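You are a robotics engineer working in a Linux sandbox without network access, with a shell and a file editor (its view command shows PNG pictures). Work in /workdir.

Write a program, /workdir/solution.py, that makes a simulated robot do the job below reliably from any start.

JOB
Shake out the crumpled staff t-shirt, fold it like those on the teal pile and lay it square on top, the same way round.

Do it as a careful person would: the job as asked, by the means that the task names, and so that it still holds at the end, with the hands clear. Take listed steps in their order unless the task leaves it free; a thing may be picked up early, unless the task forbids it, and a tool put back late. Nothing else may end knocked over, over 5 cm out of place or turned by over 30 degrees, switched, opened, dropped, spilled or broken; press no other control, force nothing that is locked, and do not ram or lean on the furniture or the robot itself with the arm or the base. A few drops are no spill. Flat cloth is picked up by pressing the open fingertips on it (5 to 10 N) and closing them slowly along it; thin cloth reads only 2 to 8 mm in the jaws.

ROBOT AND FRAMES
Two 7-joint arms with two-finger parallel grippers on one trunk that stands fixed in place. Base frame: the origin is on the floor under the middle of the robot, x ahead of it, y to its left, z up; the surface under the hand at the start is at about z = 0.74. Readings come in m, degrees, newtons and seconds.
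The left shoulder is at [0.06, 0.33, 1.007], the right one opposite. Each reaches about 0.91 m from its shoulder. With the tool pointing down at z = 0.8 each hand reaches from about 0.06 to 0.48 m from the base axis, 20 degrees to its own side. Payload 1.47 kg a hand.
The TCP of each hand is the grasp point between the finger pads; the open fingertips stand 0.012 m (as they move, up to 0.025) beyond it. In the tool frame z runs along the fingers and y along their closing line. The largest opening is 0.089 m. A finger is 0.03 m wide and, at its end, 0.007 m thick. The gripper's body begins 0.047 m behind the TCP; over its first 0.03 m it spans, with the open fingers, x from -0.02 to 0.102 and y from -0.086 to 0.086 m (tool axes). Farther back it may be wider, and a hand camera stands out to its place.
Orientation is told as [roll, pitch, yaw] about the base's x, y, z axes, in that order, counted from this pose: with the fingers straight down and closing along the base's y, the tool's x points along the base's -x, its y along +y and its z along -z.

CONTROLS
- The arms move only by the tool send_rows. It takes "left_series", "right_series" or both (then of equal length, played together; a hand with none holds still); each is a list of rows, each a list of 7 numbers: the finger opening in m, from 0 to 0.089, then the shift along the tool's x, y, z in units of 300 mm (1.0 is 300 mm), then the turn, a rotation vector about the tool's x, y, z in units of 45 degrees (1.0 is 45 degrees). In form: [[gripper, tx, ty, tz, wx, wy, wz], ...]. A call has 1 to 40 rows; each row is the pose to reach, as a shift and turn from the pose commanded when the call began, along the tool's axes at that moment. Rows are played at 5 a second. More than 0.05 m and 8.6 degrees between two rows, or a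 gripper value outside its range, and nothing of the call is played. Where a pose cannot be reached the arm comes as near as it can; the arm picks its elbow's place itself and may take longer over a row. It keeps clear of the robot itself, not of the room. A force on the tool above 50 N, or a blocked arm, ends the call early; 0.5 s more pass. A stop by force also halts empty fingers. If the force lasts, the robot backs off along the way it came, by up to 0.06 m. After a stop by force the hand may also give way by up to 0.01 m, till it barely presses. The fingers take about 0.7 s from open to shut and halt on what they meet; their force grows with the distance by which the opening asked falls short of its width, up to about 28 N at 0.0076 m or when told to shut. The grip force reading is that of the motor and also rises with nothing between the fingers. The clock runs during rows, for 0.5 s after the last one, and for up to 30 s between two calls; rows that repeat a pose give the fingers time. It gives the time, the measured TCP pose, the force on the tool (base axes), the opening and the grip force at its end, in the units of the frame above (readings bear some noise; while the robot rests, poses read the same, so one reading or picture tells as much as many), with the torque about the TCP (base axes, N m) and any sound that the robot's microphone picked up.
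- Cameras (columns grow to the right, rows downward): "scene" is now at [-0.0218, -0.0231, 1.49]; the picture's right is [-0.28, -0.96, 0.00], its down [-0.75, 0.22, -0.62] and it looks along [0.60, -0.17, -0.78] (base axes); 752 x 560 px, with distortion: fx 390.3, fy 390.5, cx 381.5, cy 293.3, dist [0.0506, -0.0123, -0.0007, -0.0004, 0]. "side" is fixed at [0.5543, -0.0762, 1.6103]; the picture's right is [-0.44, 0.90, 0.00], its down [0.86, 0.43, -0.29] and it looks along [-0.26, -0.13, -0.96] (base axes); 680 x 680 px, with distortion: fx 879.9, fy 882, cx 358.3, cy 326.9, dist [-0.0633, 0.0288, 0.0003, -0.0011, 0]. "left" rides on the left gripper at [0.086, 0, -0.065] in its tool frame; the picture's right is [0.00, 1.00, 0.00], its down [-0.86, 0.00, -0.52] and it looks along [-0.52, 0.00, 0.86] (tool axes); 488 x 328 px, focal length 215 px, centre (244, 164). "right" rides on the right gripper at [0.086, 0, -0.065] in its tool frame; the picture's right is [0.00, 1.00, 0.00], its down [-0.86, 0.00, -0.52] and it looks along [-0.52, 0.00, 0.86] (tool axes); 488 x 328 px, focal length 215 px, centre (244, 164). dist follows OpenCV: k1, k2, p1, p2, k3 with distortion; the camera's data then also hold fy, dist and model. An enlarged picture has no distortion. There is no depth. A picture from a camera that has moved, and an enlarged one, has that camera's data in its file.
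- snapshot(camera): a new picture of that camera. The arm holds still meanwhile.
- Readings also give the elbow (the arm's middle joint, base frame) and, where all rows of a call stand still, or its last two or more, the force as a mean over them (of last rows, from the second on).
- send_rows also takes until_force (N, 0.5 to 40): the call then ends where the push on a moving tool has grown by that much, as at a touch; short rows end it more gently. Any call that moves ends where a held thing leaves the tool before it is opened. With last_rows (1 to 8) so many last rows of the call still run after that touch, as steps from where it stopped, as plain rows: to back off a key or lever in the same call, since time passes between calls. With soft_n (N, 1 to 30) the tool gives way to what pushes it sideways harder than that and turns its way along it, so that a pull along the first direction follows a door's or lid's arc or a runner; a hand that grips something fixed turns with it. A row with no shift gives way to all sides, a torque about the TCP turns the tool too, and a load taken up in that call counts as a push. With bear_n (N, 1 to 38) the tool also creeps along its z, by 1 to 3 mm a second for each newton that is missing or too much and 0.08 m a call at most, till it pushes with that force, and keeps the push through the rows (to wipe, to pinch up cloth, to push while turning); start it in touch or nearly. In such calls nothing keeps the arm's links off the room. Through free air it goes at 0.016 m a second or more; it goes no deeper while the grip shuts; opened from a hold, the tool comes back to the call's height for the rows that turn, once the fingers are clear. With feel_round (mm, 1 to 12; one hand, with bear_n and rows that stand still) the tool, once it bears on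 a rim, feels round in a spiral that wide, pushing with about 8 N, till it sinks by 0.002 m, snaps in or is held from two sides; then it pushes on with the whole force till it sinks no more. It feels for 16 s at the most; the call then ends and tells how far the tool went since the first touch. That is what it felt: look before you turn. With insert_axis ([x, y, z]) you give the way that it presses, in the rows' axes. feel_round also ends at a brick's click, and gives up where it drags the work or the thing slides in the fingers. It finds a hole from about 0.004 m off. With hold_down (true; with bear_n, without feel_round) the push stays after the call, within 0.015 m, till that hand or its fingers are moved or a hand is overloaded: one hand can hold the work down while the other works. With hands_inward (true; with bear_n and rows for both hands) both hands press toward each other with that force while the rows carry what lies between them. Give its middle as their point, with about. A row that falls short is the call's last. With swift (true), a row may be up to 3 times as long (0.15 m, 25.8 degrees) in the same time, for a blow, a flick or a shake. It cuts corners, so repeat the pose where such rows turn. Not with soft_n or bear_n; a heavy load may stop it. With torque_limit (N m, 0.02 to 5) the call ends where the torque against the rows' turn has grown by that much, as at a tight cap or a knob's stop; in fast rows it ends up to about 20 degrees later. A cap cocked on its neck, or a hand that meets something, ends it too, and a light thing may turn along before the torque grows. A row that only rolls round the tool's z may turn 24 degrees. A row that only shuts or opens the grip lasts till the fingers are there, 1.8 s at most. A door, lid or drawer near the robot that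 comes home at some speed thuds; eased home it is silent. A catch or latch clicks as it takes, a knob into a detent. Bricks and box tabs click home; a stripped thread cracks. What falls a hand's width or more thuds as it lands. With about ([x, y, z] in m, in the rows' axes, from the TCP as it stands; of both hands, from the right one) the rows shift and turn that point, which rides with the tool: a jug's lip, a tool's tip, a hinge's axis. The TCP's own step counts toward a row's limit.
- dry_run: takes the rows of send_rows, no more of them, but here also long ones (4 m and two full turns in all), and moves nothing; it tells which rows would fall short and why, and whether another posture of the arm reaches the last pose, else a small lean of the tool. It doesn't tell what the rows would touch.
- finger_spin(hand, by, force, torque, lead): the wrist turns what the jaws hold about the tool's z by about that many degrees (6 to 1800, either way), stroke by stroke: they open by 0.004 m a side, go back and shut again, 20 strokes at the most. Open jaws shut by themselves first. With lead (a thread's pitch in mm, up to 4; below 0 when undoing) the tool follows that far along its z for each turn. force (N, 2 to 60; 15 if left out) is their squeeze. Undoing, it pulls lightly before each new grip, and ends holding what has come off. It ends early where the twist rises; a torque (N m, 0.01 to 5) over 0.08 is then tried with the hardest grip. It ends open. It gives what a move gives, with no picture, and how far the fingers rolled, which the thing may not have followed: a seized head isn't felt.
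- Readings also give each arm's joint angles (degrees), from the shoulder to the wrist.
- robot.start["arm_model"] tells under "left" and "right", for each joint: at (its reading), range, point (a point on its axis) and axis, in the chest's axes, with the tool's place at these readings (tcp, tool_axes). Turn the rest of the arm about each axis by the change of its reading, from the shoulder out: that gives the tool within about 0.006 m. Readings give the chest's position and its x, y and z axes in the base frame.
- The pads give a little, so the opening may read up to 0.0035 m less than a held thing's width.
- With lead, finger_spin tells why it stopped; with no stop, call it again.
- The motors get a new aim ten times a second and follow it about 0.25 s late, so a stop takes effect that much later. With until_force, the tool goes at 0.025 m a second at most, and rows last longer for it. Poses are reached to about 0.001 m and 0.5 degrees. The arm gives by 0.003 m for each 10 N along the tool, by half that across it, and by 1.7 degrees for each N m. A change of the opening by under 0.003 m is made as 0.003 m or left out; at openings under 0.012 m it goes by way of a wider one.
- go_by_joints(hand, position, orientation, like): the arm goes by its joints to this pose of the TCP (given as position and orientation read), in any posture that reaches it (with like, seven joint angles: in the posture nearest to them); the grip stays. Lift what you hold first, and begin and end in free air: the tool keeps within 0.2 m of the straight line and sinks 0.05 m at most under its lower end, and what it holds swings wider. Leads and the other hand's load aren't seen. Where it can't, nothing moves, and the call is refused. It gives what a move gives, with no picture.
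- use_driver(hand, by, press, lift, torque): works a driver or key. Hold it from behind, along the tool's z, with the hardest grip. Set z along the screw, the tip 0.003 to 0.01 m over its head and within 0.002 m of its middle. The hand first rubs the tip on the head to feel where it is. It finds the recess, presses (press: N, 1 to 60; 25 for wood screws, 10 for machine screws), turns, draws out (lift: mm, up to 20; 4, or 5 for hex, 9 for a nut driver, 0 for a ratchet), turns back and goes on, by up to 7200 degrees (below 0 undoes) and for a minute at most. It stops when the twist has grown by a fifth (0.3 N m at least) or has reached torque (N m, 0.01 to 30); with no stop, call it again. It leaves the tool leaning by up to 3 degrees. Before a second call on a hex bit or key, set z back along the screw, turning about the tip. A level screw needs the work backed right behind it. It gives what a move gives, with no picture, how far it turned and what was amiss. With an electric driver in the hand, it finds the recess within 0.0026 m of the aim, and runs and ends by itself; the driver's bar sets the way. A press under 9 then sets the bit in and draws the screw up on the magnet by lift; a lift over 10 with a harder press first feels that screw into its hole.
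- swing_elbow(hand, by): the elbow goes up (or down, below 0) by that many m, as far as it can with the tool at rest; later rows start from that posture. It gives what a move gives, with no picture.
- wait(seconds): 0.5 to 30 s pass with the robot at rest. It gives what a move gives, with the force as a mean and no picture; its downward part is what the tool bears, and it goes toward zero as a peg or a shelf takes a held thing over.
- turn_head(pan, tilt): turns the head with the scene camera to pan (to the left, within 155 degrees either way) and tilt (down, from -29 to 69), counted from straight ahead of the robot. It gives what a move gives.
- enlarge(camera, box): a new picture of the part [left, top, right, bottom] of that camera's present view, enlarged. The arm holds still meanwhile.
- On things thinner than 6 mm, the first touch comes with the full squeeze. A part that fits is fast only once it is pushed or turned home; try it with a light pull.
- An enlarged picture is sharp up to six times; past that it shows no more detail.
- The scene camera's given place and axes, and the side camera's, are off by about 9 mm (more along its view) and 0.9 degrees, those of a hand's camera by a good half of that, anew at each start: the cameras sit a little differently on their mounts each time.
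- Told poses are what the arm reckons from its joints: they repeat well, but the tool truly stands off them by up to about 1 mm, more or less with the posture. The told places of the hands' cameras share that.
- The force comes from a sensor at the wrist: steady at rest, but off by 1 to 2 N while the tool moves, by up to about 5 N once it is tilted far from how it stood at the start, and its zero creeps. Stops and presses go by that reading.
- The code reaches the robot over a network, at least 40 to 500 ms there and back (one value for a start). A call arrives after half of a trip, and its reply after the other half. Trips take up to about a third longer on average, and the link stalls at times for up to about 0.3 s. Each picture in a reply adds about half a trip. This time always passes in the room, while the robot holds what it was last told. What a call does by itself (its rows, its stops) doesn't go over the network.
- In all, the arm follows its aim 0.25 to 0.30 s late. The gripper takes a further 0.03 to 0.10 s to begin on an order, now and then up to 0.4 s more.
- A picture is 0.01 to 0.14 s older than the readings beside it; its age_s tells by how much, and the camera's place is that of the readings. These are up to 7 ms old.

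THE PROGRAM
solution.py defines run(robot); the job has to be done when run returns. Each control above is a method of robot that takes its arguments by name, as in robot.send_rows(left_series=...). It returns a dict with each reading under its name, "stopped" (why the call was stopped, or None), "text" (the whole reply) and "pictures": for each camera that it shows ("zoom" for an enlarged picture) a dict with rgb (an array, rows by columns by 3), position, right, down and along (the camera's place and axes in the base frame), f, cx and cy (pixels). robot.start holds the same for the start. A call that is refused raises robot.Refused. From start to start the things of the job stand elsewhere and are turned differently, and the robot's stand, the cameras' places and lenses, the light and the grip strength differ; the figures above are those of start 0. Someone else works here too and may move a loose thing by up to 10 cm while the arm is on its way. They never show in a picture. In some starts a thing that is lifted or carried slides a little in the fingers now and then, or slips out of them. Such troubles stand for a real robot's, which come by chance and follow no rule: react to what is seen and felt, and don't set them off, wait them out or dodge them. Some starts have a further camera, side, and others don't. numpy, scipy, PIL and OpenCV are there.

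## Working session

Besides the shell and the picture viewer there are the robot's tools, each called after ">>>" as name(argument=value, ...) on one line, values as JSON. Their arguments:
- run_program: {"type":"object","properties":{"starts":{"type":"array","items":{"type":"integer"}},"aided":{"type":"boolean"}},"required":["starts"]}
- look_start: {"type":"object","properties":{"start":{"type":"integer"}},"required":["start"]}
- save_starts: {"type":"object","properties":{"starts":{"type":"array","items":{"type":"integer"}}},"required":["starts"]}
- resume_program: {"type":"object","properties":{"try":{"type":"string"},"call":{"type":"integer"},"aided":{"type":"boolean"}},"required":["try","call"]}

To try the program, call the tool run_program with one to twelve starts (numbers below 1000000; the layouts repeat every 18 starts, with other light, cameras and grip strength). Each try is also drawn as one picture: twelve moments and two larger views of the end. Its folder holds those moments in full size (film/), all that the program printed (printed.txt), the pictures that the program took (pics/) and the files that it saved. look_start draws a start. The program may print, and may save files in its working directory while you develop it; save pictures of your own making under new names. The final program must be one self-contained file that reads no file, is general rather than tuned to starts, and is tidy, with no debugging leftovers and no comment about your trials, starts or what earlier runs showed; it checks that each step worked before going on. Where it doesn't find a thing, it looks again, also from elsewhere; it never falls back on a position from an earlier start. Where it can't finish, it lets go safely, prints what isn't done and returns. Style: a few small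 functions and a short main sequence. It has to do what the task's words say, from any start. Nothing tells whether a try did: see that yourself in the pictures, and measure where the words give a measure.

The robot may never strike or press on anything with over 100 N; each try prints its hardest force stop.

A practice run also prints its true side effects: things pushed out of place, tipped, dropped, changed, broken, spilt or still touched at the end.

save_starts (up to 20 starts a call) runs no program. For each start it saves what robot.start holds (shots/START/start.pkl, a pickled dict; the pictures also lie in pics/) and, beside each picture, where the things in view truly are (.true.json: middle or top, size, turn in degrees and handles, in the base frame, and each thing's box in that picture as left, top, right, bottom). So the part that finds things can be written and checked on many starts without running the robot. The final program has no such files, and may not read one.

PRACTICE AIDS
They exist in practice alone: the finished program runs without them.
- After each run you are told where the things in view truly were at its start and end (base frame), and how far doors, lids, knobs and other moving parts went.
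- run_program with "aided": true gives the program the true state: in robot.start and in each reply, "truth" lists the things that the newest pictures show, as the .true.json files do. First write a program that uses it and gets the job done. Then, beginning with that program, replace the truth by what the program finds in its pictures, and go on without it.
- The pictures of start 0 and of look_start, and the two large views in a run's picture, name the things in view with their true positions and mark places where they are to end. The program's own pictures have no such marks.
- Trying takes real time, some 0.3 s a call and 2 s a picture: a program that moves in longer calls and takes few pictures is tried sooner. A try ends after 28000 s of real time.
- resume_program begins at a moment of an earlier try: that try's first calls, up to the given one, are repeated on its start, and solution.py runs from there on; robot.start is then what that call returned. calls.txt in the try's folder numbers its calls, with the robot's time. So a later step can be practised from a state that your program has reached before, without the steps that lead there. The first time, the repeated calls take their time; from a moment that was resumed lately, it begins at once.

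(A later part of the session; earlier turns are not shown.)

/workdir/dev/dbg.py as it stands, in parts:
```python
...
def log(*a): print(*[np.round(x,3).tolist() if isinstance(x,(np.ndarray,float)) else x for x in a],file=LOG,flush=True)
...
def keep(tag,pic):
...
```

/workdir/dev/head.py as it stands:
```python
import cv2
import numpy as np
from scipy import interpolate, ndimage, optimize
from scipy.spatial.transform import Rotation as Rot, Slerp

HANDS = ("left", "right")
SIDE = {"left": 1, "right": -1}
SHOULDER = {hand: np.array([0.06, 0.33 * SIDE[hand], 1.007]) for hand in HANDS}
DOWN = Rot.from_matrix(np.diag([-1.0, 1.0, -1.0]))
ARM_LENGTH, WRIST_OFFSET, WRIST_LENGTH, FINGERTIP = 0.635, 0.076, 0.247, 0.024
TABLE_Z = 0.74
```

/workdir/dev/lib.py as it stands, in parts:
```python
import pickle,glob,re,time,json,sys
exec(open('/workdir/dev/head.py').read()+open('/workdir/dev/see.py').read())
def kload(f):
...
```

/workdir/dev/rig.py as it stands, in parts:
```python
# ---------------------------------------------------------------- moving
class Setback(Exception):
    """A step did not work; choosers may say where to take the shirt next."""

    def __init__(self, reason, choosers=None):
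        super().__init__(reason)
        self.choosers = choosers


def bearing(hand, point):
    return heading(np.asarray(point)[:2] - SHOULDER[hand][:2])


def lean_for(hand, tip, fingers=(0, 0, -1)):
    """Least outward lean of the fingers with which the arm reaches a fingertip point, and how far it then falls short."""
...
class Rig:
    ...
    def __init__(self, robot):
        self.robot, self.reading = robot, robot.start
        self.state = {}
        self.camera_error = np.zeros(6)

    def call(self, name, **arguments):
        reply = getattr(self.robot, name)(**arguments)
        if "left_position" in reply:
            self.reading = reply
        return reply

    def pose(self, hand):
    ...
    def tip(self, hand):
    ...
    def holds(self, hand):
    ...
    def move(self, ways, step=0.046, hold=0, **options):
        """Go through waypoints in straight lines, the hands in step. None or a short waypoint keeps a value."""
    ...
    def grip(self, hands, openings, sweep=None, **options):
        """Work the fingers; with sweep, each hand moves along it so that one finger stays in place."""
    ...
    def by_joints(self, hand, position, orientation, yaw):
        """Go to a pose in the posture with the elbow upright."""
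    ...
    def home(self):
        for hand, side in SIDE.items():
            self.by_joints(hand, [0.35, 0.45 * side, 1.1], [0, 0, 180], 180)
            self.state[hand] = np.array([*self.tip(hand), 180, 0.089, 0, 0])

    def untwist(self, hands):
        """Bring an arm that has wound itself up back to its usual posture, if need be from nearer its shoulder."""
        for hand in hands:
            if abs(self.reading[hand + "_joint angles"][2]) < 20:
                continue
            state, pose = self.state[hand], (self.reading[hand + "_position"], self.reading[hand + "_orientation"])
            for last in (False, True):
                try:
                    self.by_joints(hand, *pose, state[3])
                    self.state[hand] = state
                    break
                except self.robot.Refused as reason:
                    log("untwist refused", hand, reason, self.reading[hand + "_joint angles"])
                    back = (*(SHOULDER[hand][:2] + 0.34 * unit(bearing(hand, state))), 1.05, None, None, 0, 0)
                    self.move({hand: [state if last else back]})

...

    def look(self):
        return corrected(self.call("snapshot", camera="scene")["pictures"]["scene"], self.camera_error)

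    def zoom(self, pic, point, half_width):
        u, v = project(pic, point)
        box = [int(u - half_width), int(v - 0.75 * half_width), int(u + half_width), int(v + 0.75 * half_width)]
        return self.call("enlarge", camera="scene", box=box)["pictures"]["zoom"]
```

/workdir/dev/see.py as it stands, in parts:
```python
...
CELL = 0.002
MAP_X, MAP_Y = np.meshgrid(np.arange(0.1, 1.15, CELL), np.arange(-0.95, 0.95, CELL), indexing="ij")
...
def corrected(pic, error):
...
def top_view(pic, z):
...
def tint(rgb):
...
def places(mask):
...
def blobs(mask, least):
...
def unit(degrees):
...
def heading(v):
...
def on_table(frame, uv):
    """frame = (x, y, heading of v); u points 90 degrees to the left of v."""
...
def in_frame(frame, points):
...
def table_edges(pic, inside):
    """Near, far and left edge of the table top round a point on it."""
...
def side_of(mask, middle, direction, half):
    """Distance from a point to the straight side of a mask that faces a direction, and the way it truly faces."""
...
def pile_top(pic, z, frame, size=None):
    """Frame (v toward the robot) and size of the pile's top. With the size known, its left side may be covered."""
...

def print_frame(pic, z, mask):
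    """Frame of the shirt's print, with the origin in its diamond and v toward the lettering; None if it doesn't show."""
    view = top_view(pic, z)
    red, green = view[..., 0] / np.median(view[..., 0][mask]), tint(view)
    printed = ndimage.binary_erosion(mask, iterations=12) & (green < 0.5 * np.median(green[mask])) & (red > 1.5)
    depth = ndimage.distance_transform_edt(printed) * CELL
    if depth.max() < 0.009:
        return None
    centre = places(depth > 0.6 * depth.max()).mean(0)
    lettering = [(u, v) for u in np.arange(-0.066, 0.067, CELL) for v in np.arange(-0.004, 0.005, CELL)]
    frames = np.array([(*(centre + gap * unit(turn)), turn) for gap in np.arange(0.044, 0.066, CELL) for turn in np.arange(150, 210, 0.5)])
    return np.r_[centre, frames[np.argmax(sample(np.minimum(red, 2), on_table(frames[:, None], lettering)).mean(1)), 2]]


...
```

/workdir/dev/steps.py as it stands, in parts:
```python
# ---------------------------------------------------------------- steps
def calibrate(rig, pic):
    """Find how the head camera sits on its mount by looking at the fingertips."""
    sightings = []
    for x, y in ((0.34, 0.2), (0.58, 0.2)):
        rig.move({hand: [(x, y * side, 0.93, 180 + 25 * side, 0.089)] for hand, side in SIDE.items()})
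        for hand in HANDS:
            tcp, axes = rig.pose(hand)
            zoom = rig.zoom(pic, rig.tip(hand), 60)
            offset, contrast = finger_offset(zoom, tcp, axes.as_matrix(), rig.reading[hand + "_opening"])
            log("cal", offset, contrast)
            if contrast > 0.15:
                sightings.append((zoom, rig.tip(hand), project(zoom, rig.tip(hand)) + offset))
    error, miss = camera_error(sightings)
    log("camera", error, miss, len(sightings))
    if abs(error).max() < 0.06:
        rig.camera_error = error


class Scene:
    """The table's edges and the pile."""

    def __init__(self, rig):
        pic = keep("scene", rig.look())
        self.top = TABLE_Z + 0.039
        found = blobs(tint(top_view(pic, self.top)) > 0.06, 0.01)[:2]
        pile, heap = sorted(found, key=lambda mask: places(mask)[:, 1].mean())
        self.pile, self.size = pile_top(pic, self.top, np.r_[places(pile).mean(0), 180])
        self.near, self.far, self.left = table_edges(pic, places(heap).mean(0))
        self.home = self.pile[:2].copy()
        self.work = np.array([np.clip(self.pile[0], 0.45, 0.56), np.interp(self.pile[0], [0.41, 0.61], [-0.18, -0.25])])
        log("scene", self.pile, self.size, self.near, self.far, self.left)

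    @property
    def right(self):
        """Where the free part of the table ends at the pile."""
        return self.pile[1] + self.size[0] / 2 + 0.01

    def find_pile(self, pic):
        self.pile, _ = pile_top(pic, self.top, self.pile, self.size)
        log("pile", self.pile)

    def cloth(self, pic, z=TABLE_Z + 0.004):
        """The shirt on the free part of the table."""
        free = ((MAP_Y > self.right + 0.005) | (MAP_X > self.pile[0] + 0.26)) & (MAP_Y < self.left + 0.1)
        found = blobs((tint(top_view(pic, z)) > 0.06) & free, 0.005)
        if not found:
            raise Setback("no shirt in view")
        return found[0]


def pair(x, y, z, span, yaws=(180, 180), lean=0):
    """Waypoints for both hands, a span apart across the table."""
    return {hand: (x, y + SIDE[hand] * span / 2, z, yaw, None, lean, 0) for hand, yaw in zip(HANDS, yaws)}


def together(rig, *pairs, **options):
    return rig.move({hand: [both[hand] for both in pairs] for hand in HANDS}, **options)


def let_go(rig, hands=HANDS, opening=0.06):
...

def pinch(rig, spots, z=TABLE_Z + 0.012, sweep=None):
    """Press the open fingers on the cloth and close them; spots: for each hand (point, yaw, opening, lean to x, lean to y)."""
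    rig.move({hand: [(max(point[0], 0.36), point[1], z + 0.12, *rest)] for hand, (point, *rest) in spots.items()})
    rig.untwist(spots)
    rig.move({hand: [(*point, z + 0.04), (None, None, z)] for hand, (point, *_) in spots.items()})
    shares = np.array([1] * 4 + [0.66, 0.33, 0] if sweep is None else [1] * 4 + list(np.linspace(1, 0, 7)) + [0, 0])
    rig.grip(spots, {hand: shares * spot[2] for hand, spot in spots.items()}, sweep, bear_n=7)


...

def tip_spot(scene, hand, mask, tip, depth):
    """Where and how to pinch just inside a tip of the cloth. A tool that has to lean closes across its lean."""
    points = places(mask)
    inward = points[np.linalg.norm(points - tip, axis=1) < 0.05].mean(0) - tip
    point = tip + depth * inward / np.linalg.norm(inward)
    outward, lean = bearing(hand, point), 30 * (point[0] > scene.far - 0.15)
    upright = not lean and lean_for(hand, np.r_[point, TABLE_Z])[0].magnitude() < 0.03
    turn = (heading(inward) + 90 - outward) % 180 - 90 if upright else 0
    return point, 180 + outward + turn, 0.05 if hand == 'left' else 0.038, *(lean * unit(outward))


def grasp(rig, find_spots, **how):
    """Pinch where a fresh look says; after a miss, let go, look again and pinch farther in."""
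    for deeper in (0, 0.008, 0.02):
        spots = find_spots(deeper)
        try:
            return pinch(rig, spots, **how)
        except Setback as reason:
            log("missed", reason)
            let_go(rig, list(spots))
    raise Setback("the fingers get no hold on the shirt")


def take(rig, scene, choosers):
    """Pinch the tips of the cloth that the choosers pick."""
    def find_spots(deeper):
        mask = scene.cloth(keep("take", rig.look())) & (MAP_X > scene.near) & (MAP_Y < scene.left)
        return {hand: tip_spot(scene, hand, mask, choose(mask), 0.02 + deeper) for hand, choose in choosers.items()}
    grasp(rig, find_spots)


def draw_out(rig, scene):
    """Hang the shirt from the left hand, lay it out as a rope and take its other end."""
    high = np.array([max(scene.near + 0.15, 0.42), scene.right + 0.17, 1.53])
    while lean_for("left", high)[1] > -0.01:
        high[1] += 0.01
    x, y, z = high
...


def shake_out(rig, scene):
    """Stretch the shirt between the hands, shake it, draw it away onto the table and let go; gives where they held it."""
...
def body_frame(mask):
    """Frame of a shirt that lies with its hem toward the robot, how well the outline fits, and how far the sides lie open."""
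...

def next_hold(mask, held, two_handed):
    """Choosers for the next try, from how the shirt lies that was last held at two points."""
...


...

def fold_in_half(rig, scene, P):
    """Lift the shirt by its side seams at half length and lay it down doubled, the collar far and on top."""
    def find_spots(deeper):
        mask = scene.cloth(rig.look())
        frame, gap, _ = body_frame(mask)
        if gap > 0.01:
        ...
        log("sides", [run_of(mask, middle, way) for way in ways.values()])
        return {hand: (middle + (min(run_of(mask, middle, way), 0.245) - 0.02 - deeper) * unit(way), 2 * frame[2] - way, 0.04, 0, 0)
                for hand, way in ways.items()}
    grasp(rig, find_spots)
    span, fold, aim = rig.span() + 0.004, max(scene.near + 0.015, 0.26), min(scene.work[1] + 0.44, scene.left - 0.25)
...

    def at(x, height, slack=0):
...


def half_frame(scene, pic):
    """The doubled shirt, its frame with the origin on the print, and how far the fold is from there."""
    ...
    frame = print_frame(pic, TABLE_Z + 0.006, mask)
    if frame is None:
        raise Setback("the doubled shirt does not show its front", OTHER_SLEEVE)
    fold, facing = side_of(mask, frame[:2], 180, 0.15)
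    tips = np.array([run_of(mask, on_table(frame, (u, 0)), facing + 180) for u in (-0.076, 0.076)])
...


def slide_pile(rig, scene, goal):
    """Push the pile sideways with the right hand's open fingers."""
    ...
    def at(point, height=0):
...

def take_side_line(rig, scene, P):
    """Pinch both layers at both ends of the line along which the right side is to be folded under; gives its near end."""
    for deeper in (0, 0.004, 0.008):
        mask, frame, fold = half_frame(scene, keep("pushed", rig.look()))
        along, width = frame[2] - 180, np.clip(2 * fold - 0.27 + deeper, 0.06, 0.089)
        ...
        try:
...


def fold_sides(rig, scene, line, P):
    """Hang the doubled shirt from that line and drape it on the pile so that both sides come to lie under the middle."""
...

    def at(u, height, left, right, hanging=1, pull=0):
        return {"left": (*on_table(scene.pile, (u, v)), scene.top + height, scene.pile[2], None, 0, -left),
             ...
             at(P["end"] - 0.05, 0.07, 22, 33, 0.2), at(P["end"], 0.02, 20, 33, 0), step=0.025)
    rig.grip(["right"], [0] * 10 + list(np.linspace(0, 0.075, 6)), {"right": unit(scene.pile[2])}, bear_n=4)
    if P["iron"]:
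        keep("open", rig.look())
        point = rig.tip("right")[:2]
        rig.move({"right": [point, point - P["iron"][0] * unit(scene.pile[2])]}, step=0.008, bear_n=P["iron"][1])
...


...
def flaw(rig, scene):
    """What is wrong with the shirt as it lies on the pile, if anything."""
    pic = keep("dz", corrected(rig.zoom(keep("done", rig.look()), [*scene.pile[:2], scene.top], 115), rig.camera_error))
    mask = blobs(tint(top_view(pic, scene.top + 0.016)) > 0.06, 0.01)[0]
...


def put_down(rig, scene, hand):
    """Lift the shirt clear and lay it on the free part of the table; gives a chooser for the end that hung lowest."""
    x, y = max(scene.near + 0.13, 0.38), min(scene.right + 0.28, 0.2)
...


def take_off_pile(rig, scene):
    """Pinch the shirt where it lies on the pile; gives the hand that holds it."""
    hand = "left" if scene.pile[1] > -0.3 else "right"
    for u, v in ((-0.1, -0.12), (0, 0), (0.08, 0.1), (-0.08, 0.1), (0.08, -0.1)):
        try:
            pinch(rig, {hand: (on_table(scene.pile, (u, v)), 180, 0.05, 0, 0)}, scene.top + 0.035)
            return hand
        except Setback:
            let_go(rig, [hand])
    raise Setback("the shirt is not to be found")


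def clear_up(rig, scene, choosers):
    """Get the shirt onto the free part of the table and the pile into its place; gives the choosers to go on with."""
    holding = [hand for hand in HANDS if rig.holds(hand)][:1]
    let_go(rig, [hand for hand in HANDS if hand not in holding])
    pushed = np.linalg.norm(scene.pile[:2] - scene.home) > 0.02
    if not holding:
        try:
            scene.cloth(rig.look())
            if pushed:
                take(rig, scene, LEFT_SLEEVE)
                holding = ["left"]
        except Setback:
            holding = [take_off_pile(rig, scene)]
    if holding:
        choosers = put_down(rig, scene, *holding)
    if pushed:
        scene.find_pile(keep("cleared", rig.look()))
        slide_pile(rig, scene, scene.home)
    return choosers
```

View /workdir/dev/m.png

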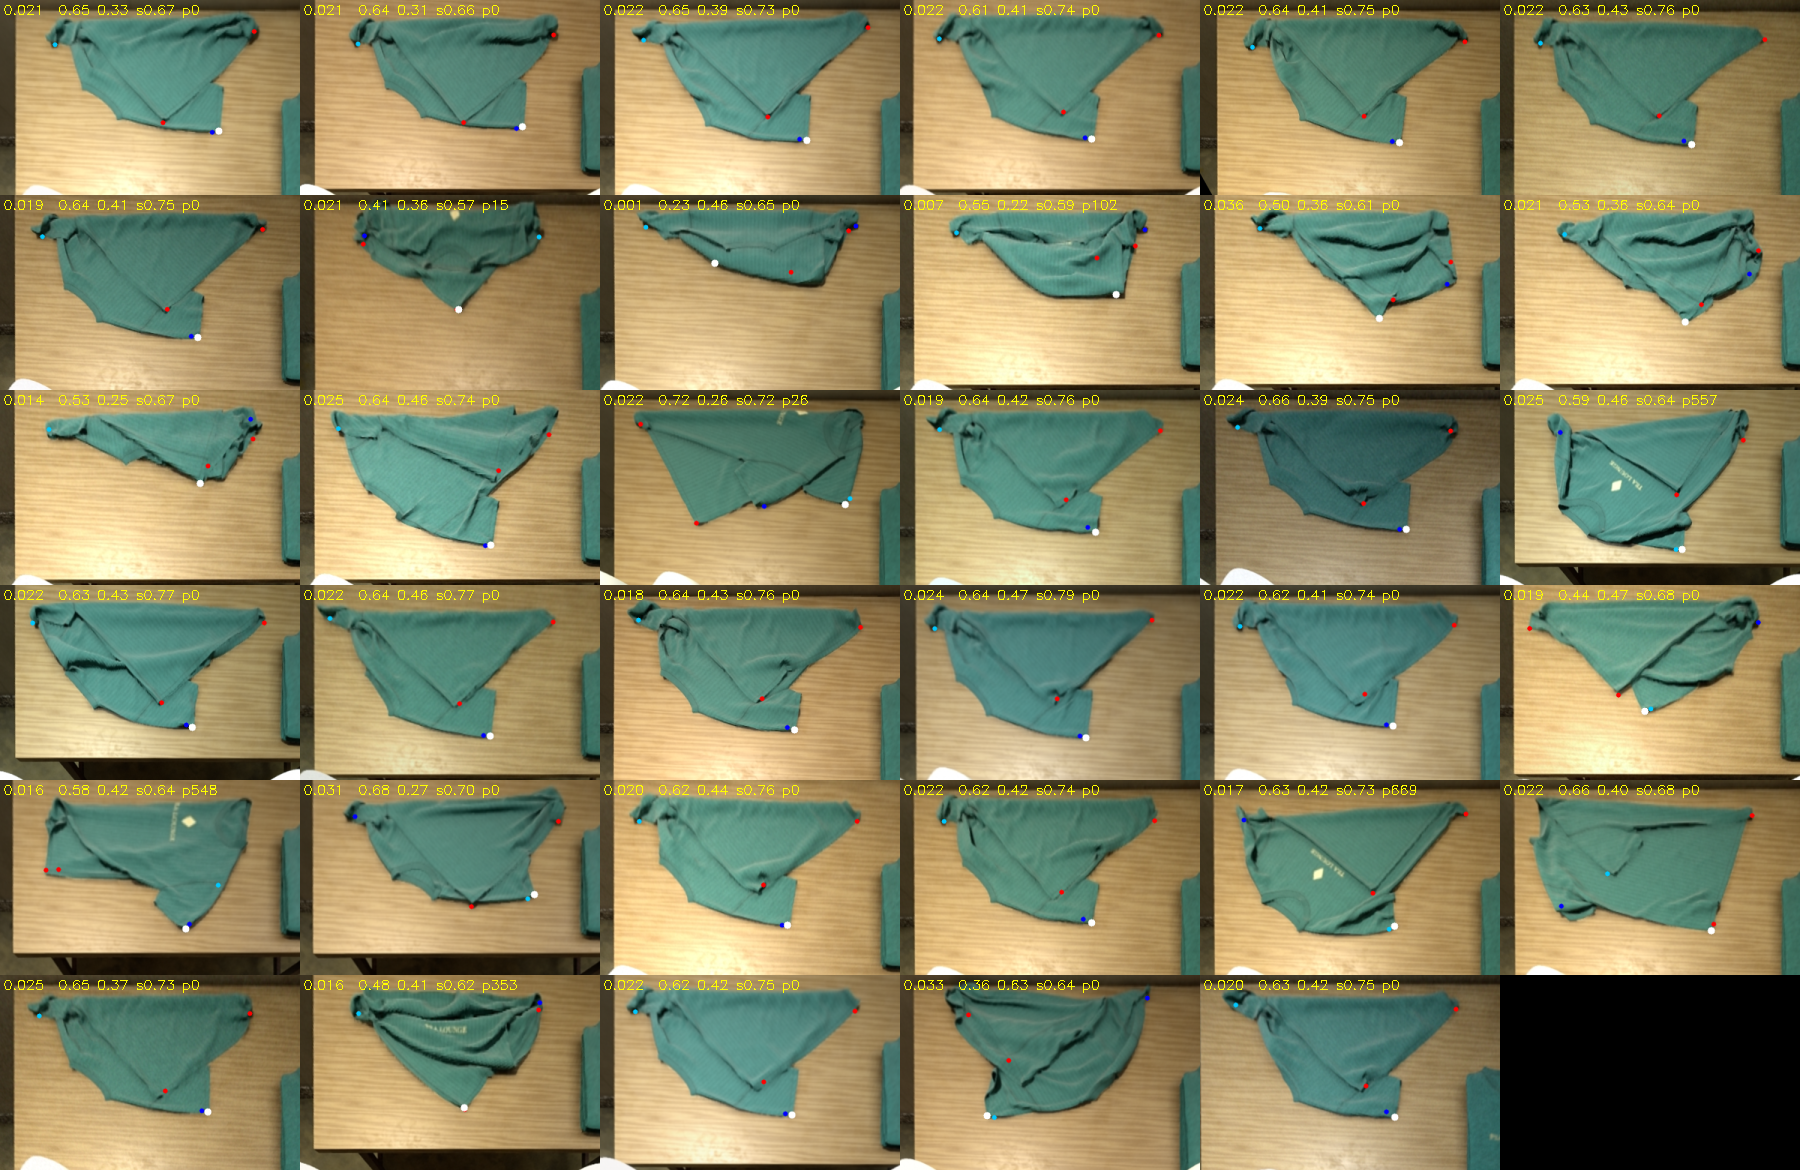

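```bash
cd /workdir; cp dev/steps.py dev/steps17.py; cp dev/see.py dev/see17.py; cp dev/rig.py dev/rig17.py
python3 - <<'E'
import re
s=open('dev/see.py').read()
old=s[s.index('def print_frame'):s.index('    if depth.max() < 0.009')]
new='''def print_cells(view, mask):
    """Where the shirt shows its print, and how bright its cells are."""
    red, green = view[..., 0] / np.median(view[..., 0][mask]), tint(view)
    return ndimage.binary_erosion(mask, iterations=12) & (green < 0.5 * np.median(green[mask])) & (red > 1.5), red


def print_frame(view, mask):
    """Frame of the shirt's print, with the origin in its diamond and v toward the lettering; None if it doesn't show."""
    printed, red = print_cells(view, mask)
    depth = ndimage.distance_transform_edt(printed) * CELL
'''
s=s.replace(old,new).replace("depth.max() < 0.009","depth.max() < 0.008")
open('dev/see.py','w').write(s)

s=open('dev/rig.py').read()
s=s.replace('''        self.state = {}
        self.camera_error = np.zeros(6)
''','''        self.state, self.pan, self.camera_error = {}, None, np.zeros(6)
''')
s=s.replace('''    def call(self, name, **arguments):
        reply = getattr(self.robot, name)(**arguments)
''','''    def call(self, name, **arguments):
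        try:
            reply = getattr(self.robot, name)(**arguments)
        except self.robot.Refused as reason:
            raise Setback(f"the robot refused {name}: {reason}") from None
''')
s=s.replace("except self.robot.Refused as reason:\n                    log(","except Setback as reason:\n                    log(")
s=s.replace('''        for hand, side in SIDE.items():
            self.by_joints(hand, [0.35, 0.45 * side, 1.1], [0, 0, 180], 180)
            self.state[hand] = np.array([*self.tip(hand), 180, 0.089, 0, 0])
''','''        for hand, side in SIDE.items():
            self.state[hand] = np.array([0.35, 0.45 * side, 1.1 - FINGERTIP, 180, 0.089, 0, 0])
            try:
                self.by_joints(hand, [0.35, 0.45 * side, 1.1], [0, 0, 180], 180)
            except Setback:
                self.move({hand: [()]})
''')
s=s.replace('''    def look(self):
        return corrected(''','''    def look(self, pan=0):
        if pan != self.pan:
            self.call("turn_head", pan=pan, tilt=56)
            self.pan = pan
        return corrected(''')
s=s.replace('''        return self.call("enlarge", camera="scene", box=box)["pictures"]["zoom"]''','''        return corrected(self.call("enlarge", camera="scene", box=box)["pictures"]["zoom"], self.camera_error)''')
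open('dev/rig.py','w').write(s)
E
cat dev/mk.sh; cat /tmp/w/t.py; cat dev/fake.py | head -80
```

```text
#!/bin/bash
cd /workdir; cat "$@" > /workdir/solution.py; python3 -m py_compile solution.py; date
exec(open('/workdir/dev/fake2.py').read())
for k in eval(sys.argv[1]) if len(sys.argv)>1 else [5,6,16,3,2,13,9,8,12]:
    r=fake.Fake(k); px,py=S.PILE[k]; chk=Check(); old=watch(chk); S.Rig.wall=px+0.465
    S.calibrate=lambda g,p: None; S.layout=lambda r: k
    def init(s,rig):
        s.top=0.779; s.pile=np.array([px-0.015,py,180.]); s.size=np.array([0.264,0.335]); s.near,s.far,s.left=px-0.23,px+0.47,py+1.024
        s.home=s.pile[:2].copy(); s.work=np.array([np.clip(s.pile[0],0.45,0.56),np.interp(s.pile[0],[0.41,0.61],[-0.18,-0.25])]); global SC; SC=s
    S.Scene.__init__=init
    S.Scene.find_pile=lambda s,p: None
    xe=px-0.235; yc=py+0.572; end=max(xe+0.45,0.8)
    def rect(fr,w,l): return S.on_table(np.array(fr),[(-w,-l),(w,-l),(w,l),(-w,l)])
    def seq():
        yield rect([xe+0.25,py+0.48,0],0.12,0.12); yield rect([xe+0.2,yc,0],0.3,0.06)
        d=np.array([(end+.02,yc+.38),(end+.02,yc-.38),(end-.2,yc-.15),(end-.2,yc-.24),(end-.36,yc-.24),(end-.33,yc+.1)]); yield d; yield d
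        sh=S.on_table(np.array([end+0.19,yc,180]),S.EDGE); sh[:,0]=np.minimum(sh[:,0],end+0.02); yield sh; yield sh
        while 1: yield rect([max(xe+0.015,0.26)+0.17,min(SC.work[1]+0.44,SC.left-0.25),180],0.24,0.17)
    it=seq()
    def cloth(s,pic,z=0): return paint(next(it))
    def hf(sc,pic):
        m=sc.cloth(pic); return m,np.r_[S.places(m).mean(0),180],0.175
    S.half_frame=hf; S.flaw=lambda g,s: None
    S.Scene.cloth=cloth
    r.r["clock"]=100 if len(sys.argv)>2 else 0
    S.run(r); S.Rig.play=old; print(k,r.r['clock'],{a:round(float(v),3) for a,v in chk.w.items() if v<0.01 and a[0]!='base'},[l for l in open('log.txt') if 'aside' in l][-1:])
"""kinematic stand-in: checks row limits only"""
import numpy as np, pickle, json
from scipy.spatial.transform import Rotation as Rot
R0=np.diag([-1.,1.,-1.])
class Fake:
    class Refused(Exception): pass
    def __init__(s,k):
        s.start=pickle.load(open(f'/workdir/shots/{k}/start.pkl','rb')); s.start['truth']=json.load(open(f'/workdir/shots/{k}/pics/000_scene.true.json'))['things']
        s.r=dict(s.start); s.r['text']=''
    def _r(s): return dict(s.r)
    def send_rows(s,left_series=None,right_series=None,swift=False,**kw):
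        n=0
        for h,rows in (('left',left_series),('right',right_series)):
            if rows is None: continue
            rows=np.array(rows); n=len(rows); assert 1<=n<=40
            p=np.vstack([[0,0,0],rows[:,1:4]*0.3]); w=Rot.from_rotvec(np.vstack([[0,0,0],rows[:,4:]*np.pi/4])); k=3 if swift else 1
            assert np.linalg.norm(np.diff(p,axis=0),axis=1).max()<=0.05*k,np.linalg.norm(np.diff(p,axis=0),axis=1)
            assert np.degrees((w[:-1].inv()*w[1:]).magnitude()).max()<=8.6*k
            Q=Rot.from_euler('xyz',s.r[h+'_orientation'],degrees=True).as_matrix()@R0
            s.r[h+'_position']=(np.array(s.r[h+'_position'])+Q@p[-1]).tolist(); s.r[h+'_orientation']=Rot.from_matrix(Q@w[-1].as_matrix()@R0.T).as_euler('xyz',degrees=True).tolist()
            s.r[h+'_opening']=max(rows[-1,0],0.004)
        s.r['clock']=round(s.r['clock']+n*0.2+0.7,1); return s._r()
    def go_by_joints(s,hand,position,orientation,like=None):
        s.r[hand+'_position']=position; s.r[hand+'_orientation']=orientation; s.r[hand+'_joint angles']=[0]*7; return s._r()
    def turn_head(s,**k): return s._r()
    def wait(s,**k): return s._r()
    def snapshot(s,camera): return s._r()
    def enlarge(s,camera,box): r=s._r(); r['pictures']={'zoom':s.r['pictures'][camera]}; return r
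```

```bash
cd /workdir; python3 - <<'E'
s=open('dev/steps.py').read()
def sub(a,b,new):
    global s
    i=s.index(a); j=s.index(b,i) if b else len(s)
    s=s[:i]+new+s[j:]
sub('def calibrate','    sightings','''def calibrate(rig):
    """Find how the head camera sits on its mount by looking at the fingertips."""
    pic = rig.look()
''')
sub('class Scene','def pair','''class Scene:
    """The table's edges and the pile; home is where the pile belongs while it is pushed aside."""

    def __init__(self, rig):
        self.top, self.home = TABLE_Z + 0.039, None
        for pic in map(rig.look, PANS):
            found = blobs(tint(top_view(keep("scene", pic), self.top)) > 0.06, 0.01)[:2]
            if len(found) == 2:
                break
        else:
            raise Setback("the shirt and the pile are not both in view")
        pile, heap = sorted((places(mask).mean(0) for mask in found), key=lambda middle: middle[1])
        self.pile, self.size = pile_top(pic, self.top, np.r_[pile, 180])
        self.near, self.far, self.left = table_edges(pic, heap)
        log("scene", self.pile, self.size, self.near, self.far, self.left)

    @property
    def right(self):
        """Where the free part of the table ends at the pile."""
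        return self.pile[1] + self.size[0] / 2 + 0.01

    @property
    def work(self):
        """A place for the pile that both hands reach."""
        return np.array([np.clip(self.pile[0], 0.45, 0.56), np.interp(self.pile[0], [0.41, 0.61], [-0.18, -0.25])])

    def find_pile(self, pic):
        """Follow the pile if it shows plainly; tells whether it does."""
        frame, size = pile_top(pic, self.top, self.pile, self.size)
        plain = abs(size[1] - self.size[1]) < 0.018 and abs(frame[2] - self.pile[2]) < 15
        log("pile" if plain else "nopile", frame, size)
        if plain:
            self.pile = frame
        return plain

    def shirt(self, rig, tag, z=TABLE_Z + 0.004):
        """A top view, and in it the shirt on the free part of the table."""
        for pic in map(rig.look, PANS):
            if rig.pan == 0:
                self.find_pile(pic)
            view = top_view(keep(tag, pic), z)
            free = ((MAP_Y > self.right + 0.005) | (MAP_X > self.pile[0] + 0.26)) & (MAP_Y < self.left + 0.1)
            for mask in blobs((tint(view) > 0.06) & free, 0.005):
                return view, mask
        raise Setback("the shirt is not in view")


''')
sub('def pinch','def tip_spot','''def pinch(rig, spots, z=TABLE_Z + 0.012, sweep=None, run_up=0):
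    """Press the open fingers on the cloth and close them; spots: for each hand (point, yaw, opening, lean to x, lean to y)."""
    rig.move({hand: [(max(point[0] - run_up, 0.36), point[1], z + 0.12, *rest)] for hand, (point, *rest) in spots.items()})
    rig.untwist(spots)
    rig.move({hand: [(x - run_up, y, z + 0.04), (None, None, z)] + [(), (x, y)] * bool(run_up) for hand, ((x, y), *_) in spots.items()},
             step=0.02 if run_up else 0.046)
    shares = np.array([1] * 4 + [0.66, 0.33, 0] if sweep is None else [1] * 4 + list(np.linspace(1, 0, 7)) + [0, 0])
    rig.grip(spots, {hand: shares * spot[2] for hand, spot in spots.items()}, sweep, bear_n=7)


def pointed(radius, *shunned):
    """Rates the points of the cloth by how far they stick out from where a disc fits in."""
    def rate(mask):
        out = ndimage.distance_transform_edt(ndimage.distance_transform_edt(mask) * CELL <= radius)[mask] * CELL - radius
        return out - sum(np.linalg.norm(places(mask) - point, axis=1) < 0.22 for point in shunned)
    return rate


def farthest(*weighted):
    """Rates the points of the cloth by their distances from some (weight, point) pairs."""
    return lambda mask: sum(weight * np.linalg.norm(places(mask) - point[:2], axis=1) for weight, point in weighted)


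# A hold tells for each hand how to rate the points of the cloth that it might take.
ANY_TIP = {"left": pointed(0.04)}
BOTH_SLEEVES = {hand: farthest((1, np.array([0, -10 * side]))) for hand, side in SIDE.items()}
LEFT_SLEEVE, OTHER_SLEEVE = ({"left": BOTH_SLEEVES[hand]} for hand in HANDS)


''')
sub('def tip_spot','def grasp','''def tip_spot(scene, hand, mask, rate, depth):
    """Where and how to pinch just inside the best tip within reach. A tool that has to lean closes across its lean."""
    points = places(mask)
    on_top = (points[:, 0] > scene.near) & (points[:, 1] < scene.left)
    tip = points[np.argmax(rate(mask) - 10 * ~on_top - 5 * (np.linalg.norm(points - SHOULDER[hand][:2], axis=1) > 0.9))]
    inward = heading(points[on_top & (np.linalg.norm(points - tip, axis=1) < 0.05)].sum(0) / max(np.sum(on_top & (np.linalg.norm(points - tip, axis=1) < 0.05)), 1) - tip)
    point = tip + depth * unit(inward)
    outward, lean = bearing(hand, point), 30 * (point[0] > scene.far - 0.15)
    upright = not lean and lean_for(hand, np.r_[point, TABLE_Z])[0].magnitude() < 0.03
    turn = (inward + 90 - outward) % 180 - 90 if upright else 0
    return point, 180 + outward + turn, 0.05 if hand == "left" else 0.038, *(lean * unit(outward))


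''')
s=s.replace('''heading(points[on_top & (np.linalg.norm(points - tip, axis=1) < 0.05)].sum(0) / max(np.sum(on_top & (np.linalg.norm(points - tip, axis=1) < 0.05)), 1) - tip)''','''heading((points - tip)[on_top & (np.linalg.norm(points - tip, axis=1) < 0.05)].sum(0))''')
sub('def take(','def draw_out','''def take(rig, scene, hold):
    def find_spots(deeper):
        _, mask = scene.shirt(rig, "take")
        return {hand: tip_spot(scene, hand, mask, rate, 0.02 + deeper) for hand, rate in hold.items()}
    grasp(rig, find_spots)


''')
sub('def next_hold','def fold_in_half','''def next_hold(view, mask, held):
    """The hold to try next. Laid by a sleeve and the opposite hem corner, the shirt shows its other sleeve as a point."""
    rate = pointed(0.07, *held.values())
    tip = places(mask)[np.argmax(rate(mask))]
    keeping, changing = sorted(HANDS, key=lambda hand: -np.linalg.norm(tip - held[hand]))
    log("next", rate(mask).max(), np.linalg.norm(tip - held[keeping]), keeping, print_cells(view, mask)[0].sum())
    if rate(mask).max() < 0.012:
        return ANY_TIP
    if 0.58 < np.linalg.norm(tip - held[keeping]) < 0.7 and print_cells(view, mask)[0].sum() < 200:
        return {keeping: farthest((1, held[changing]), (-0.5, held[keeping])), changing: rate}
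    return {"left": rate}


def spread(rig, scene, hold):
    """Shake the shirt out, changing holds till it was held by both sleeves and lies flat."""
    for _ in range(7):
        take(rig, scene, hold)
        if "right" not in hold:
            draw_out(rig, scene)
        held = shake_out(rig, scene)
        view, mask = scene.shirt(rig, "lay")
        _, gap, seam = body_frame(mask)
        if gap < 0.008 and seam > 0.367:
            return
        if gap < 0.012 and seam > 0.33:
            hold = LEFT_SLEEVE if hold is BOTH_SLEEVES else BOTH_SLEEVES
        else:
            hold = next_hold(view, mask, held)
    raise Setback("the shirt does not come to lie flat")


''')
s=s.replace('''        mask = scene.cloth(rig.look())
        frame, gap, _ = body_frame(mask)''','''        _, mask = scene.shirt(rig, "flat")
        frame, gap, _ = body_frame(mask)''')
s=s.replace('''2 * frame[2] - way, 0.04, 0, 0)
                for hand, way in ways.items()}
    grasp(rig, find_spots)''','''2 * frame[2] - way,
                       0.04 + deeper / 2, 0, 0) for hand, way in ways.items()}
    grasp(rig, find_spots, z=TABLE_Z + 0.007, run_up=0.03)''')
sub('def half_frame','    fold, facing','''def half_frame(rig, scene, tag):
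    """The doubled shirt, its frame with the origin on the print, and how far the fold is from there."""
    view, mask = scene.shirt(rig, tag, TABLE_Z + 0.006)
    frame = print_frame(view, mask)
    if frame is None:
        log("printed", print_cells(view, mask)[0].sum())
        raise Setback("the doubled shirt does not show its front", BOTH_SLEEVES if print_cells(view, mask)[0].sum() > 30 else OTHER_SLEEVE)
''')
s=s.replace('half_frame(scene, keep("pushed", rig.look()))','half_frame(rig, scene, "pushed")')
s=s.replace('''def take_side_line(''','''def fetch_pile(rig, scene):
    """Bring the pile beside the doubled shirt, where both hands reach it."""
    half_frame(rig, scene, "half")
    scene.home = scene.pile[:2].copy()
    slide_pile(rig, scene, scene.work)
    if not scene.find_pile(rig.look()):
        raise Setback("the pile does not show where it was pushed")


def return_pile(rig, scene):
    """Push the pile back to where it stood, if it was fetched."""
    for _ in range(3):
        if scene.home is None:
            return
        slide_pile(rig, scene, scene.home)
        for mask in blobs(tint(top_view(keep("end", rig.look()), TABLE_Z)) > 0.06, 0.03):
            middle = places(mask).mean(0)
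            if np.linalg.norm(middle - scene.home) < 0.25:
                scene.pile[1] = middle[1] + side_of(mask, middle, 90, 0.08)[0] - scene.size[0] / 2
        log("returned", scene.pile[:2] - scene.home)
        if abs(scene.pile[1] - scene.home[1]) < 0.03:
            scene.home = None


def take_side_line(''')
sub('    def at(u, height, left','    rig.grip(["right"], [0] * 10','''    def at(u, height, left, right, lag=0, hanging=1, pull=0):
        return {"left": (*on_table(scene.pile, (u, v)), scene.top + height, scene.pile[2], None, 0, -left),
                "right": (*on_table(scene.pile, (u + lag, v - span - pull)),
                          scene.top + height - hanging * P["drop"], scene.pile[2] + 90, None, 0, right)}
    u = in_frame(scene.pile, line[:2])[0]
    together(rig, at(u - 0.08, 0.25, 15, 30), at(u, 0.52, 30, 30))
    together(rig, *[at(u + du, 0.52 - du / 2, 30, 30, pull=-0.005) for du in (0.04, -0.04) * 2], at(u, 0.52, 30, 30), step=0.1, swift=True, hold=3)
    together(rig, at(0.085, 0.5, 55, 60), step=0.035, hold=3)
    together(rig, at(0.03, 0.395, 45, 48), at(-0.245, 0.26, 20, 30, P["skew"]), at(-0.1, 0.235, 22, 30, P["skew"] / 2 - 0.004, 0.8),
             at(P["end"] - 0.05, 0.07, 22, 33, 0.8 * P["lag"], 0.2), at(P["end"], 0.02, 20, 33, P["lag"], 0), step=0.025)
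''')
s=s.replace('''        keep("open", rig.look())
''','')
sub('    pic = keep("dz"','    if frame is None','''    pic = keep("dz", rig.zoom(keep("done", rig.look()), [*scene.pile[:2], scene.top], 115))
    mask = blobs(tint(top_view(pic, scene.top + 0.016)) > 0.06, 0.01)[0]
    frame = print_frame(top_view(pic, scene.top + 0.021), mask)
''')
s=s.replace("gives a chooser for the end that hung lowest","gives a hold on the end that hung lowest")
sub('def take_off_pile',None,'''def take_off_pile(rig, scene):
    """Pinch the shirt where it lies on the pile; gives the hand that holds it."""
    hand = "left" if scene.pile[1] > -0.3 else "right"
    for u, v in ((-0.1, -0.12), (0, 0), (0.08, 0.1)):
        try:
            pinch(rig, {hand: (on_table(scene.pile, (u, v)), 180, 0.05, 0, 0)}, scene.top + 0.035)
            return hand
        except Setback:
            let_go(rig, [hand])
    raise Lost("the shirt is neither on the table nor on the pile")


def clear_up(rig, scene, hold):
    """Get the shirt onto the free part of the table and the pile into its place; gives the hold to go on with."""
    holding = [hand for hand in HANDS if rig.holds(hand)][:1]
    let_go(rig, [hand for hand in HANDS if hand not in holding])
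    if not holding:
        try:
            scene.shirt(rig, "exc")
        except Setback:
            holding = [take_off_pile(rig, scene)]
    if not holding and scene.home is not None:
        take(rig, scene, LEFT_SLEEVE)
        holding = ["left"]
    if holding:
        hold = put_down(rig, scene, *holding)
    if scene.home is not None:
        scene.find_pile(keep("cleared", rig.look()))
        return_pile(rig, scene)
    return hold


def do_job(rig, scene, P):
    """Fold the shirt onto the pile, beginning anew after a setback; gives what is still wrong, if anything."""
    hold, fault = ANY_TIP, None
    for _ in range(ATTEMPTS):
        try:
            if fault:
                hold = clear_up(rig, scene, hold)
            spread(rig, scene, hold)
            fold_in_half(rig, scene, P)
            fetch_pile(rig, scene)
            fold_sides(rig, scene, take_side_line(rig, scene, P), P)
            hold, fault = ANY_TIP, flaw(rig, scene)
        except Setback as reason:
            hold, fault = reason.hold or ANY_TIP, reason
        except Lost as reason:
            return reason
        if not fault or rig.reading["clock"] > PATIENCE:
            break
        log("SETBACK", fault)
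    return fault


def wind_up(rig, scene):
    """Lay down what is still held, put the pile back and draw the hands clear."""
    holding = [hand for hand in HANDS if rig.holds(hand)][:1]
    if holding:
        let_go(rig, [hand for hand in HANDS if hand not in holding])
        put_down(rig, scene, *holding)
    elif any(rig.state[hand][4] != 0.05 for hand in HANDS):
        let_go(rig)
    return_pile(rig, scene)
''')
open('dev/steps.py','w').write(s)
s=open('dev/rig.py').read()
sub('class Setback','def bearing','''class Setback(Exception):
    """A step did not work; a hold may say where to take the shirt next."""

    def __init__(self, reason, hold=None):
        super().__init__(reason)
        self.hold = hold


class Lost(Exception):
    """The shirt is out of the robot's reach."""


''')
open('dev/rig.py','w').write(s)
s=open('dev/head.py').read()
s+='''PANS = (0, 25, -25)
ATTEMPTS, PATIENCE = 6, 1500
'''
open('dev/head.py','w').write(s)
E
grep -n "choosers\|\.cloth(" dev/steps.py dev/rig.py; cat dev/fake2.py; cat dev/sum.sh
```

```text
"""kinematic stand-in with a painted top view: checks row limits, reach, shoulder clearance, hand distance"""
import sys; sys.path[:0]=['/workdir','/workdir/dev']
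import solution as S, fake, numpy as np, cv2, pickle, glob
from scipy.spatial.transform import Rotation as Rot
def paint(poly):
    m=np.zeros(S.MAP_X.shape,np.uint8); q=np.stack([(poly[:,1]-S.MAP_Y[0,0])/S.CELL,(poly[:,0]-S.MAP_X[0,0])/S.CELL],1)
    cv2.fillPoly(m,[np.round(q).astype(np.int32)],1); return m>0
def seg(a,b,c,d):
    t=np.linspace(0,1,15)[:,None]; P=a+t*(b-a); Q=c+t*(d-c); return np.linalg.norm(P[:,None]-Q[None],axis=2).min()
def links(h,tcp,ax):
    z=ax.apply([0,0,1]); w=tcp-0.247*z; s=S.SHOULDER[h]; o=s-w; o-=z*(o@z); j=w+0.076*o/np.linalg.norm(o)
    d=np.linalg.norm(j-s); a=(0.298**2-0.351**2+d*d)/(2*d); e=(j-s)/d; up=np.array([0,0,1.])-e*e[2]; up/=np.linalg.norm(up)
    el=s+a*e+up*np.sqrt(max(0.298**2-a*a,0))
    return [(tcp-0.05*z,w-0.04*z),(w,j),(j,el),(el,s)],d
class Check:
    def __init__(s): s.w={}
    def note(s,key,val,tag):
        if (key,tag) not in s.w or val<s.w[key,tag]: s.w[key,tag]=val
def watch(chk):
    play=S.Rig.play
    def p(self,paths,**kw):
        import inspect; names=[f.function for f in inspect.stack()]; tag=[n for n in names if n not in('p','move','together','grip','pinch','park','grasp')][0]
        for i in range(len(next(iter(paths.values())))):
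            L={}
            for h in S.HANDS:
                tcp,ax=paths[h][i][:2] if h in paths else self.pose(h)
                L[h],d=links(h,tcp,ax); chk.note('reach',0.645-d,tag)
                if tcp[2]<1.15: chk.note('base',np.linalg.norm(tcp[:2]-S.SHOULDER[h][:2])-0.21,tag)
                yaw=S.heading(ax.apply([1,0,0])); chk.note('wall',self.wall-max(tcp[0]+ax.apply([x,y,-0.07])[0] for x in(-0.02,0.11) for y in(-0.086,0.086)),tag)
            chk.note('arms',min(seg(*a,*b) for a in L['left'] for b in L['right'])-0.14,tag)
        return play(self,paths,**kw)
    S.Rig.play=p; return play
S.PILE={0:(.475,-.574),1:(.425,-.424),2:(.475,-.524),3:(.475,-.474),4:(.425,-.424),5:(.425,-.424),6:(.425,-.224),7:(.475,-.574),8:(.575,-.574),9:(.525,-.524),10:(.425,-.324),11:(.425,-.524),12:(.625,-.624),13:(.525,-.474),16:(.425,-.324),17:(.575,-.574)}
#!/bin/bash
r=$1; shift
for s in "$@"; do f=/workdir/runs/${r}_start$s/log.txt; echo "== $s $(head -1 $f | tr -d "'" | cut -c1-${W:-62})"; grep "^span\|^hem\|^missed\|untwist\|^taut\|^SETB\|KEEP done\|^near grip\|^next\|^print\|^flaw" $f | sed 's/^hem \[.*\]/hem/' | cut -c1-70 | uniq | tr '\n' ';'; grep -B2 "KEEP hang3" $f | grep -o " o0[.0-9]*" | tail -2 | tr -d '\n'; echo; done
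```

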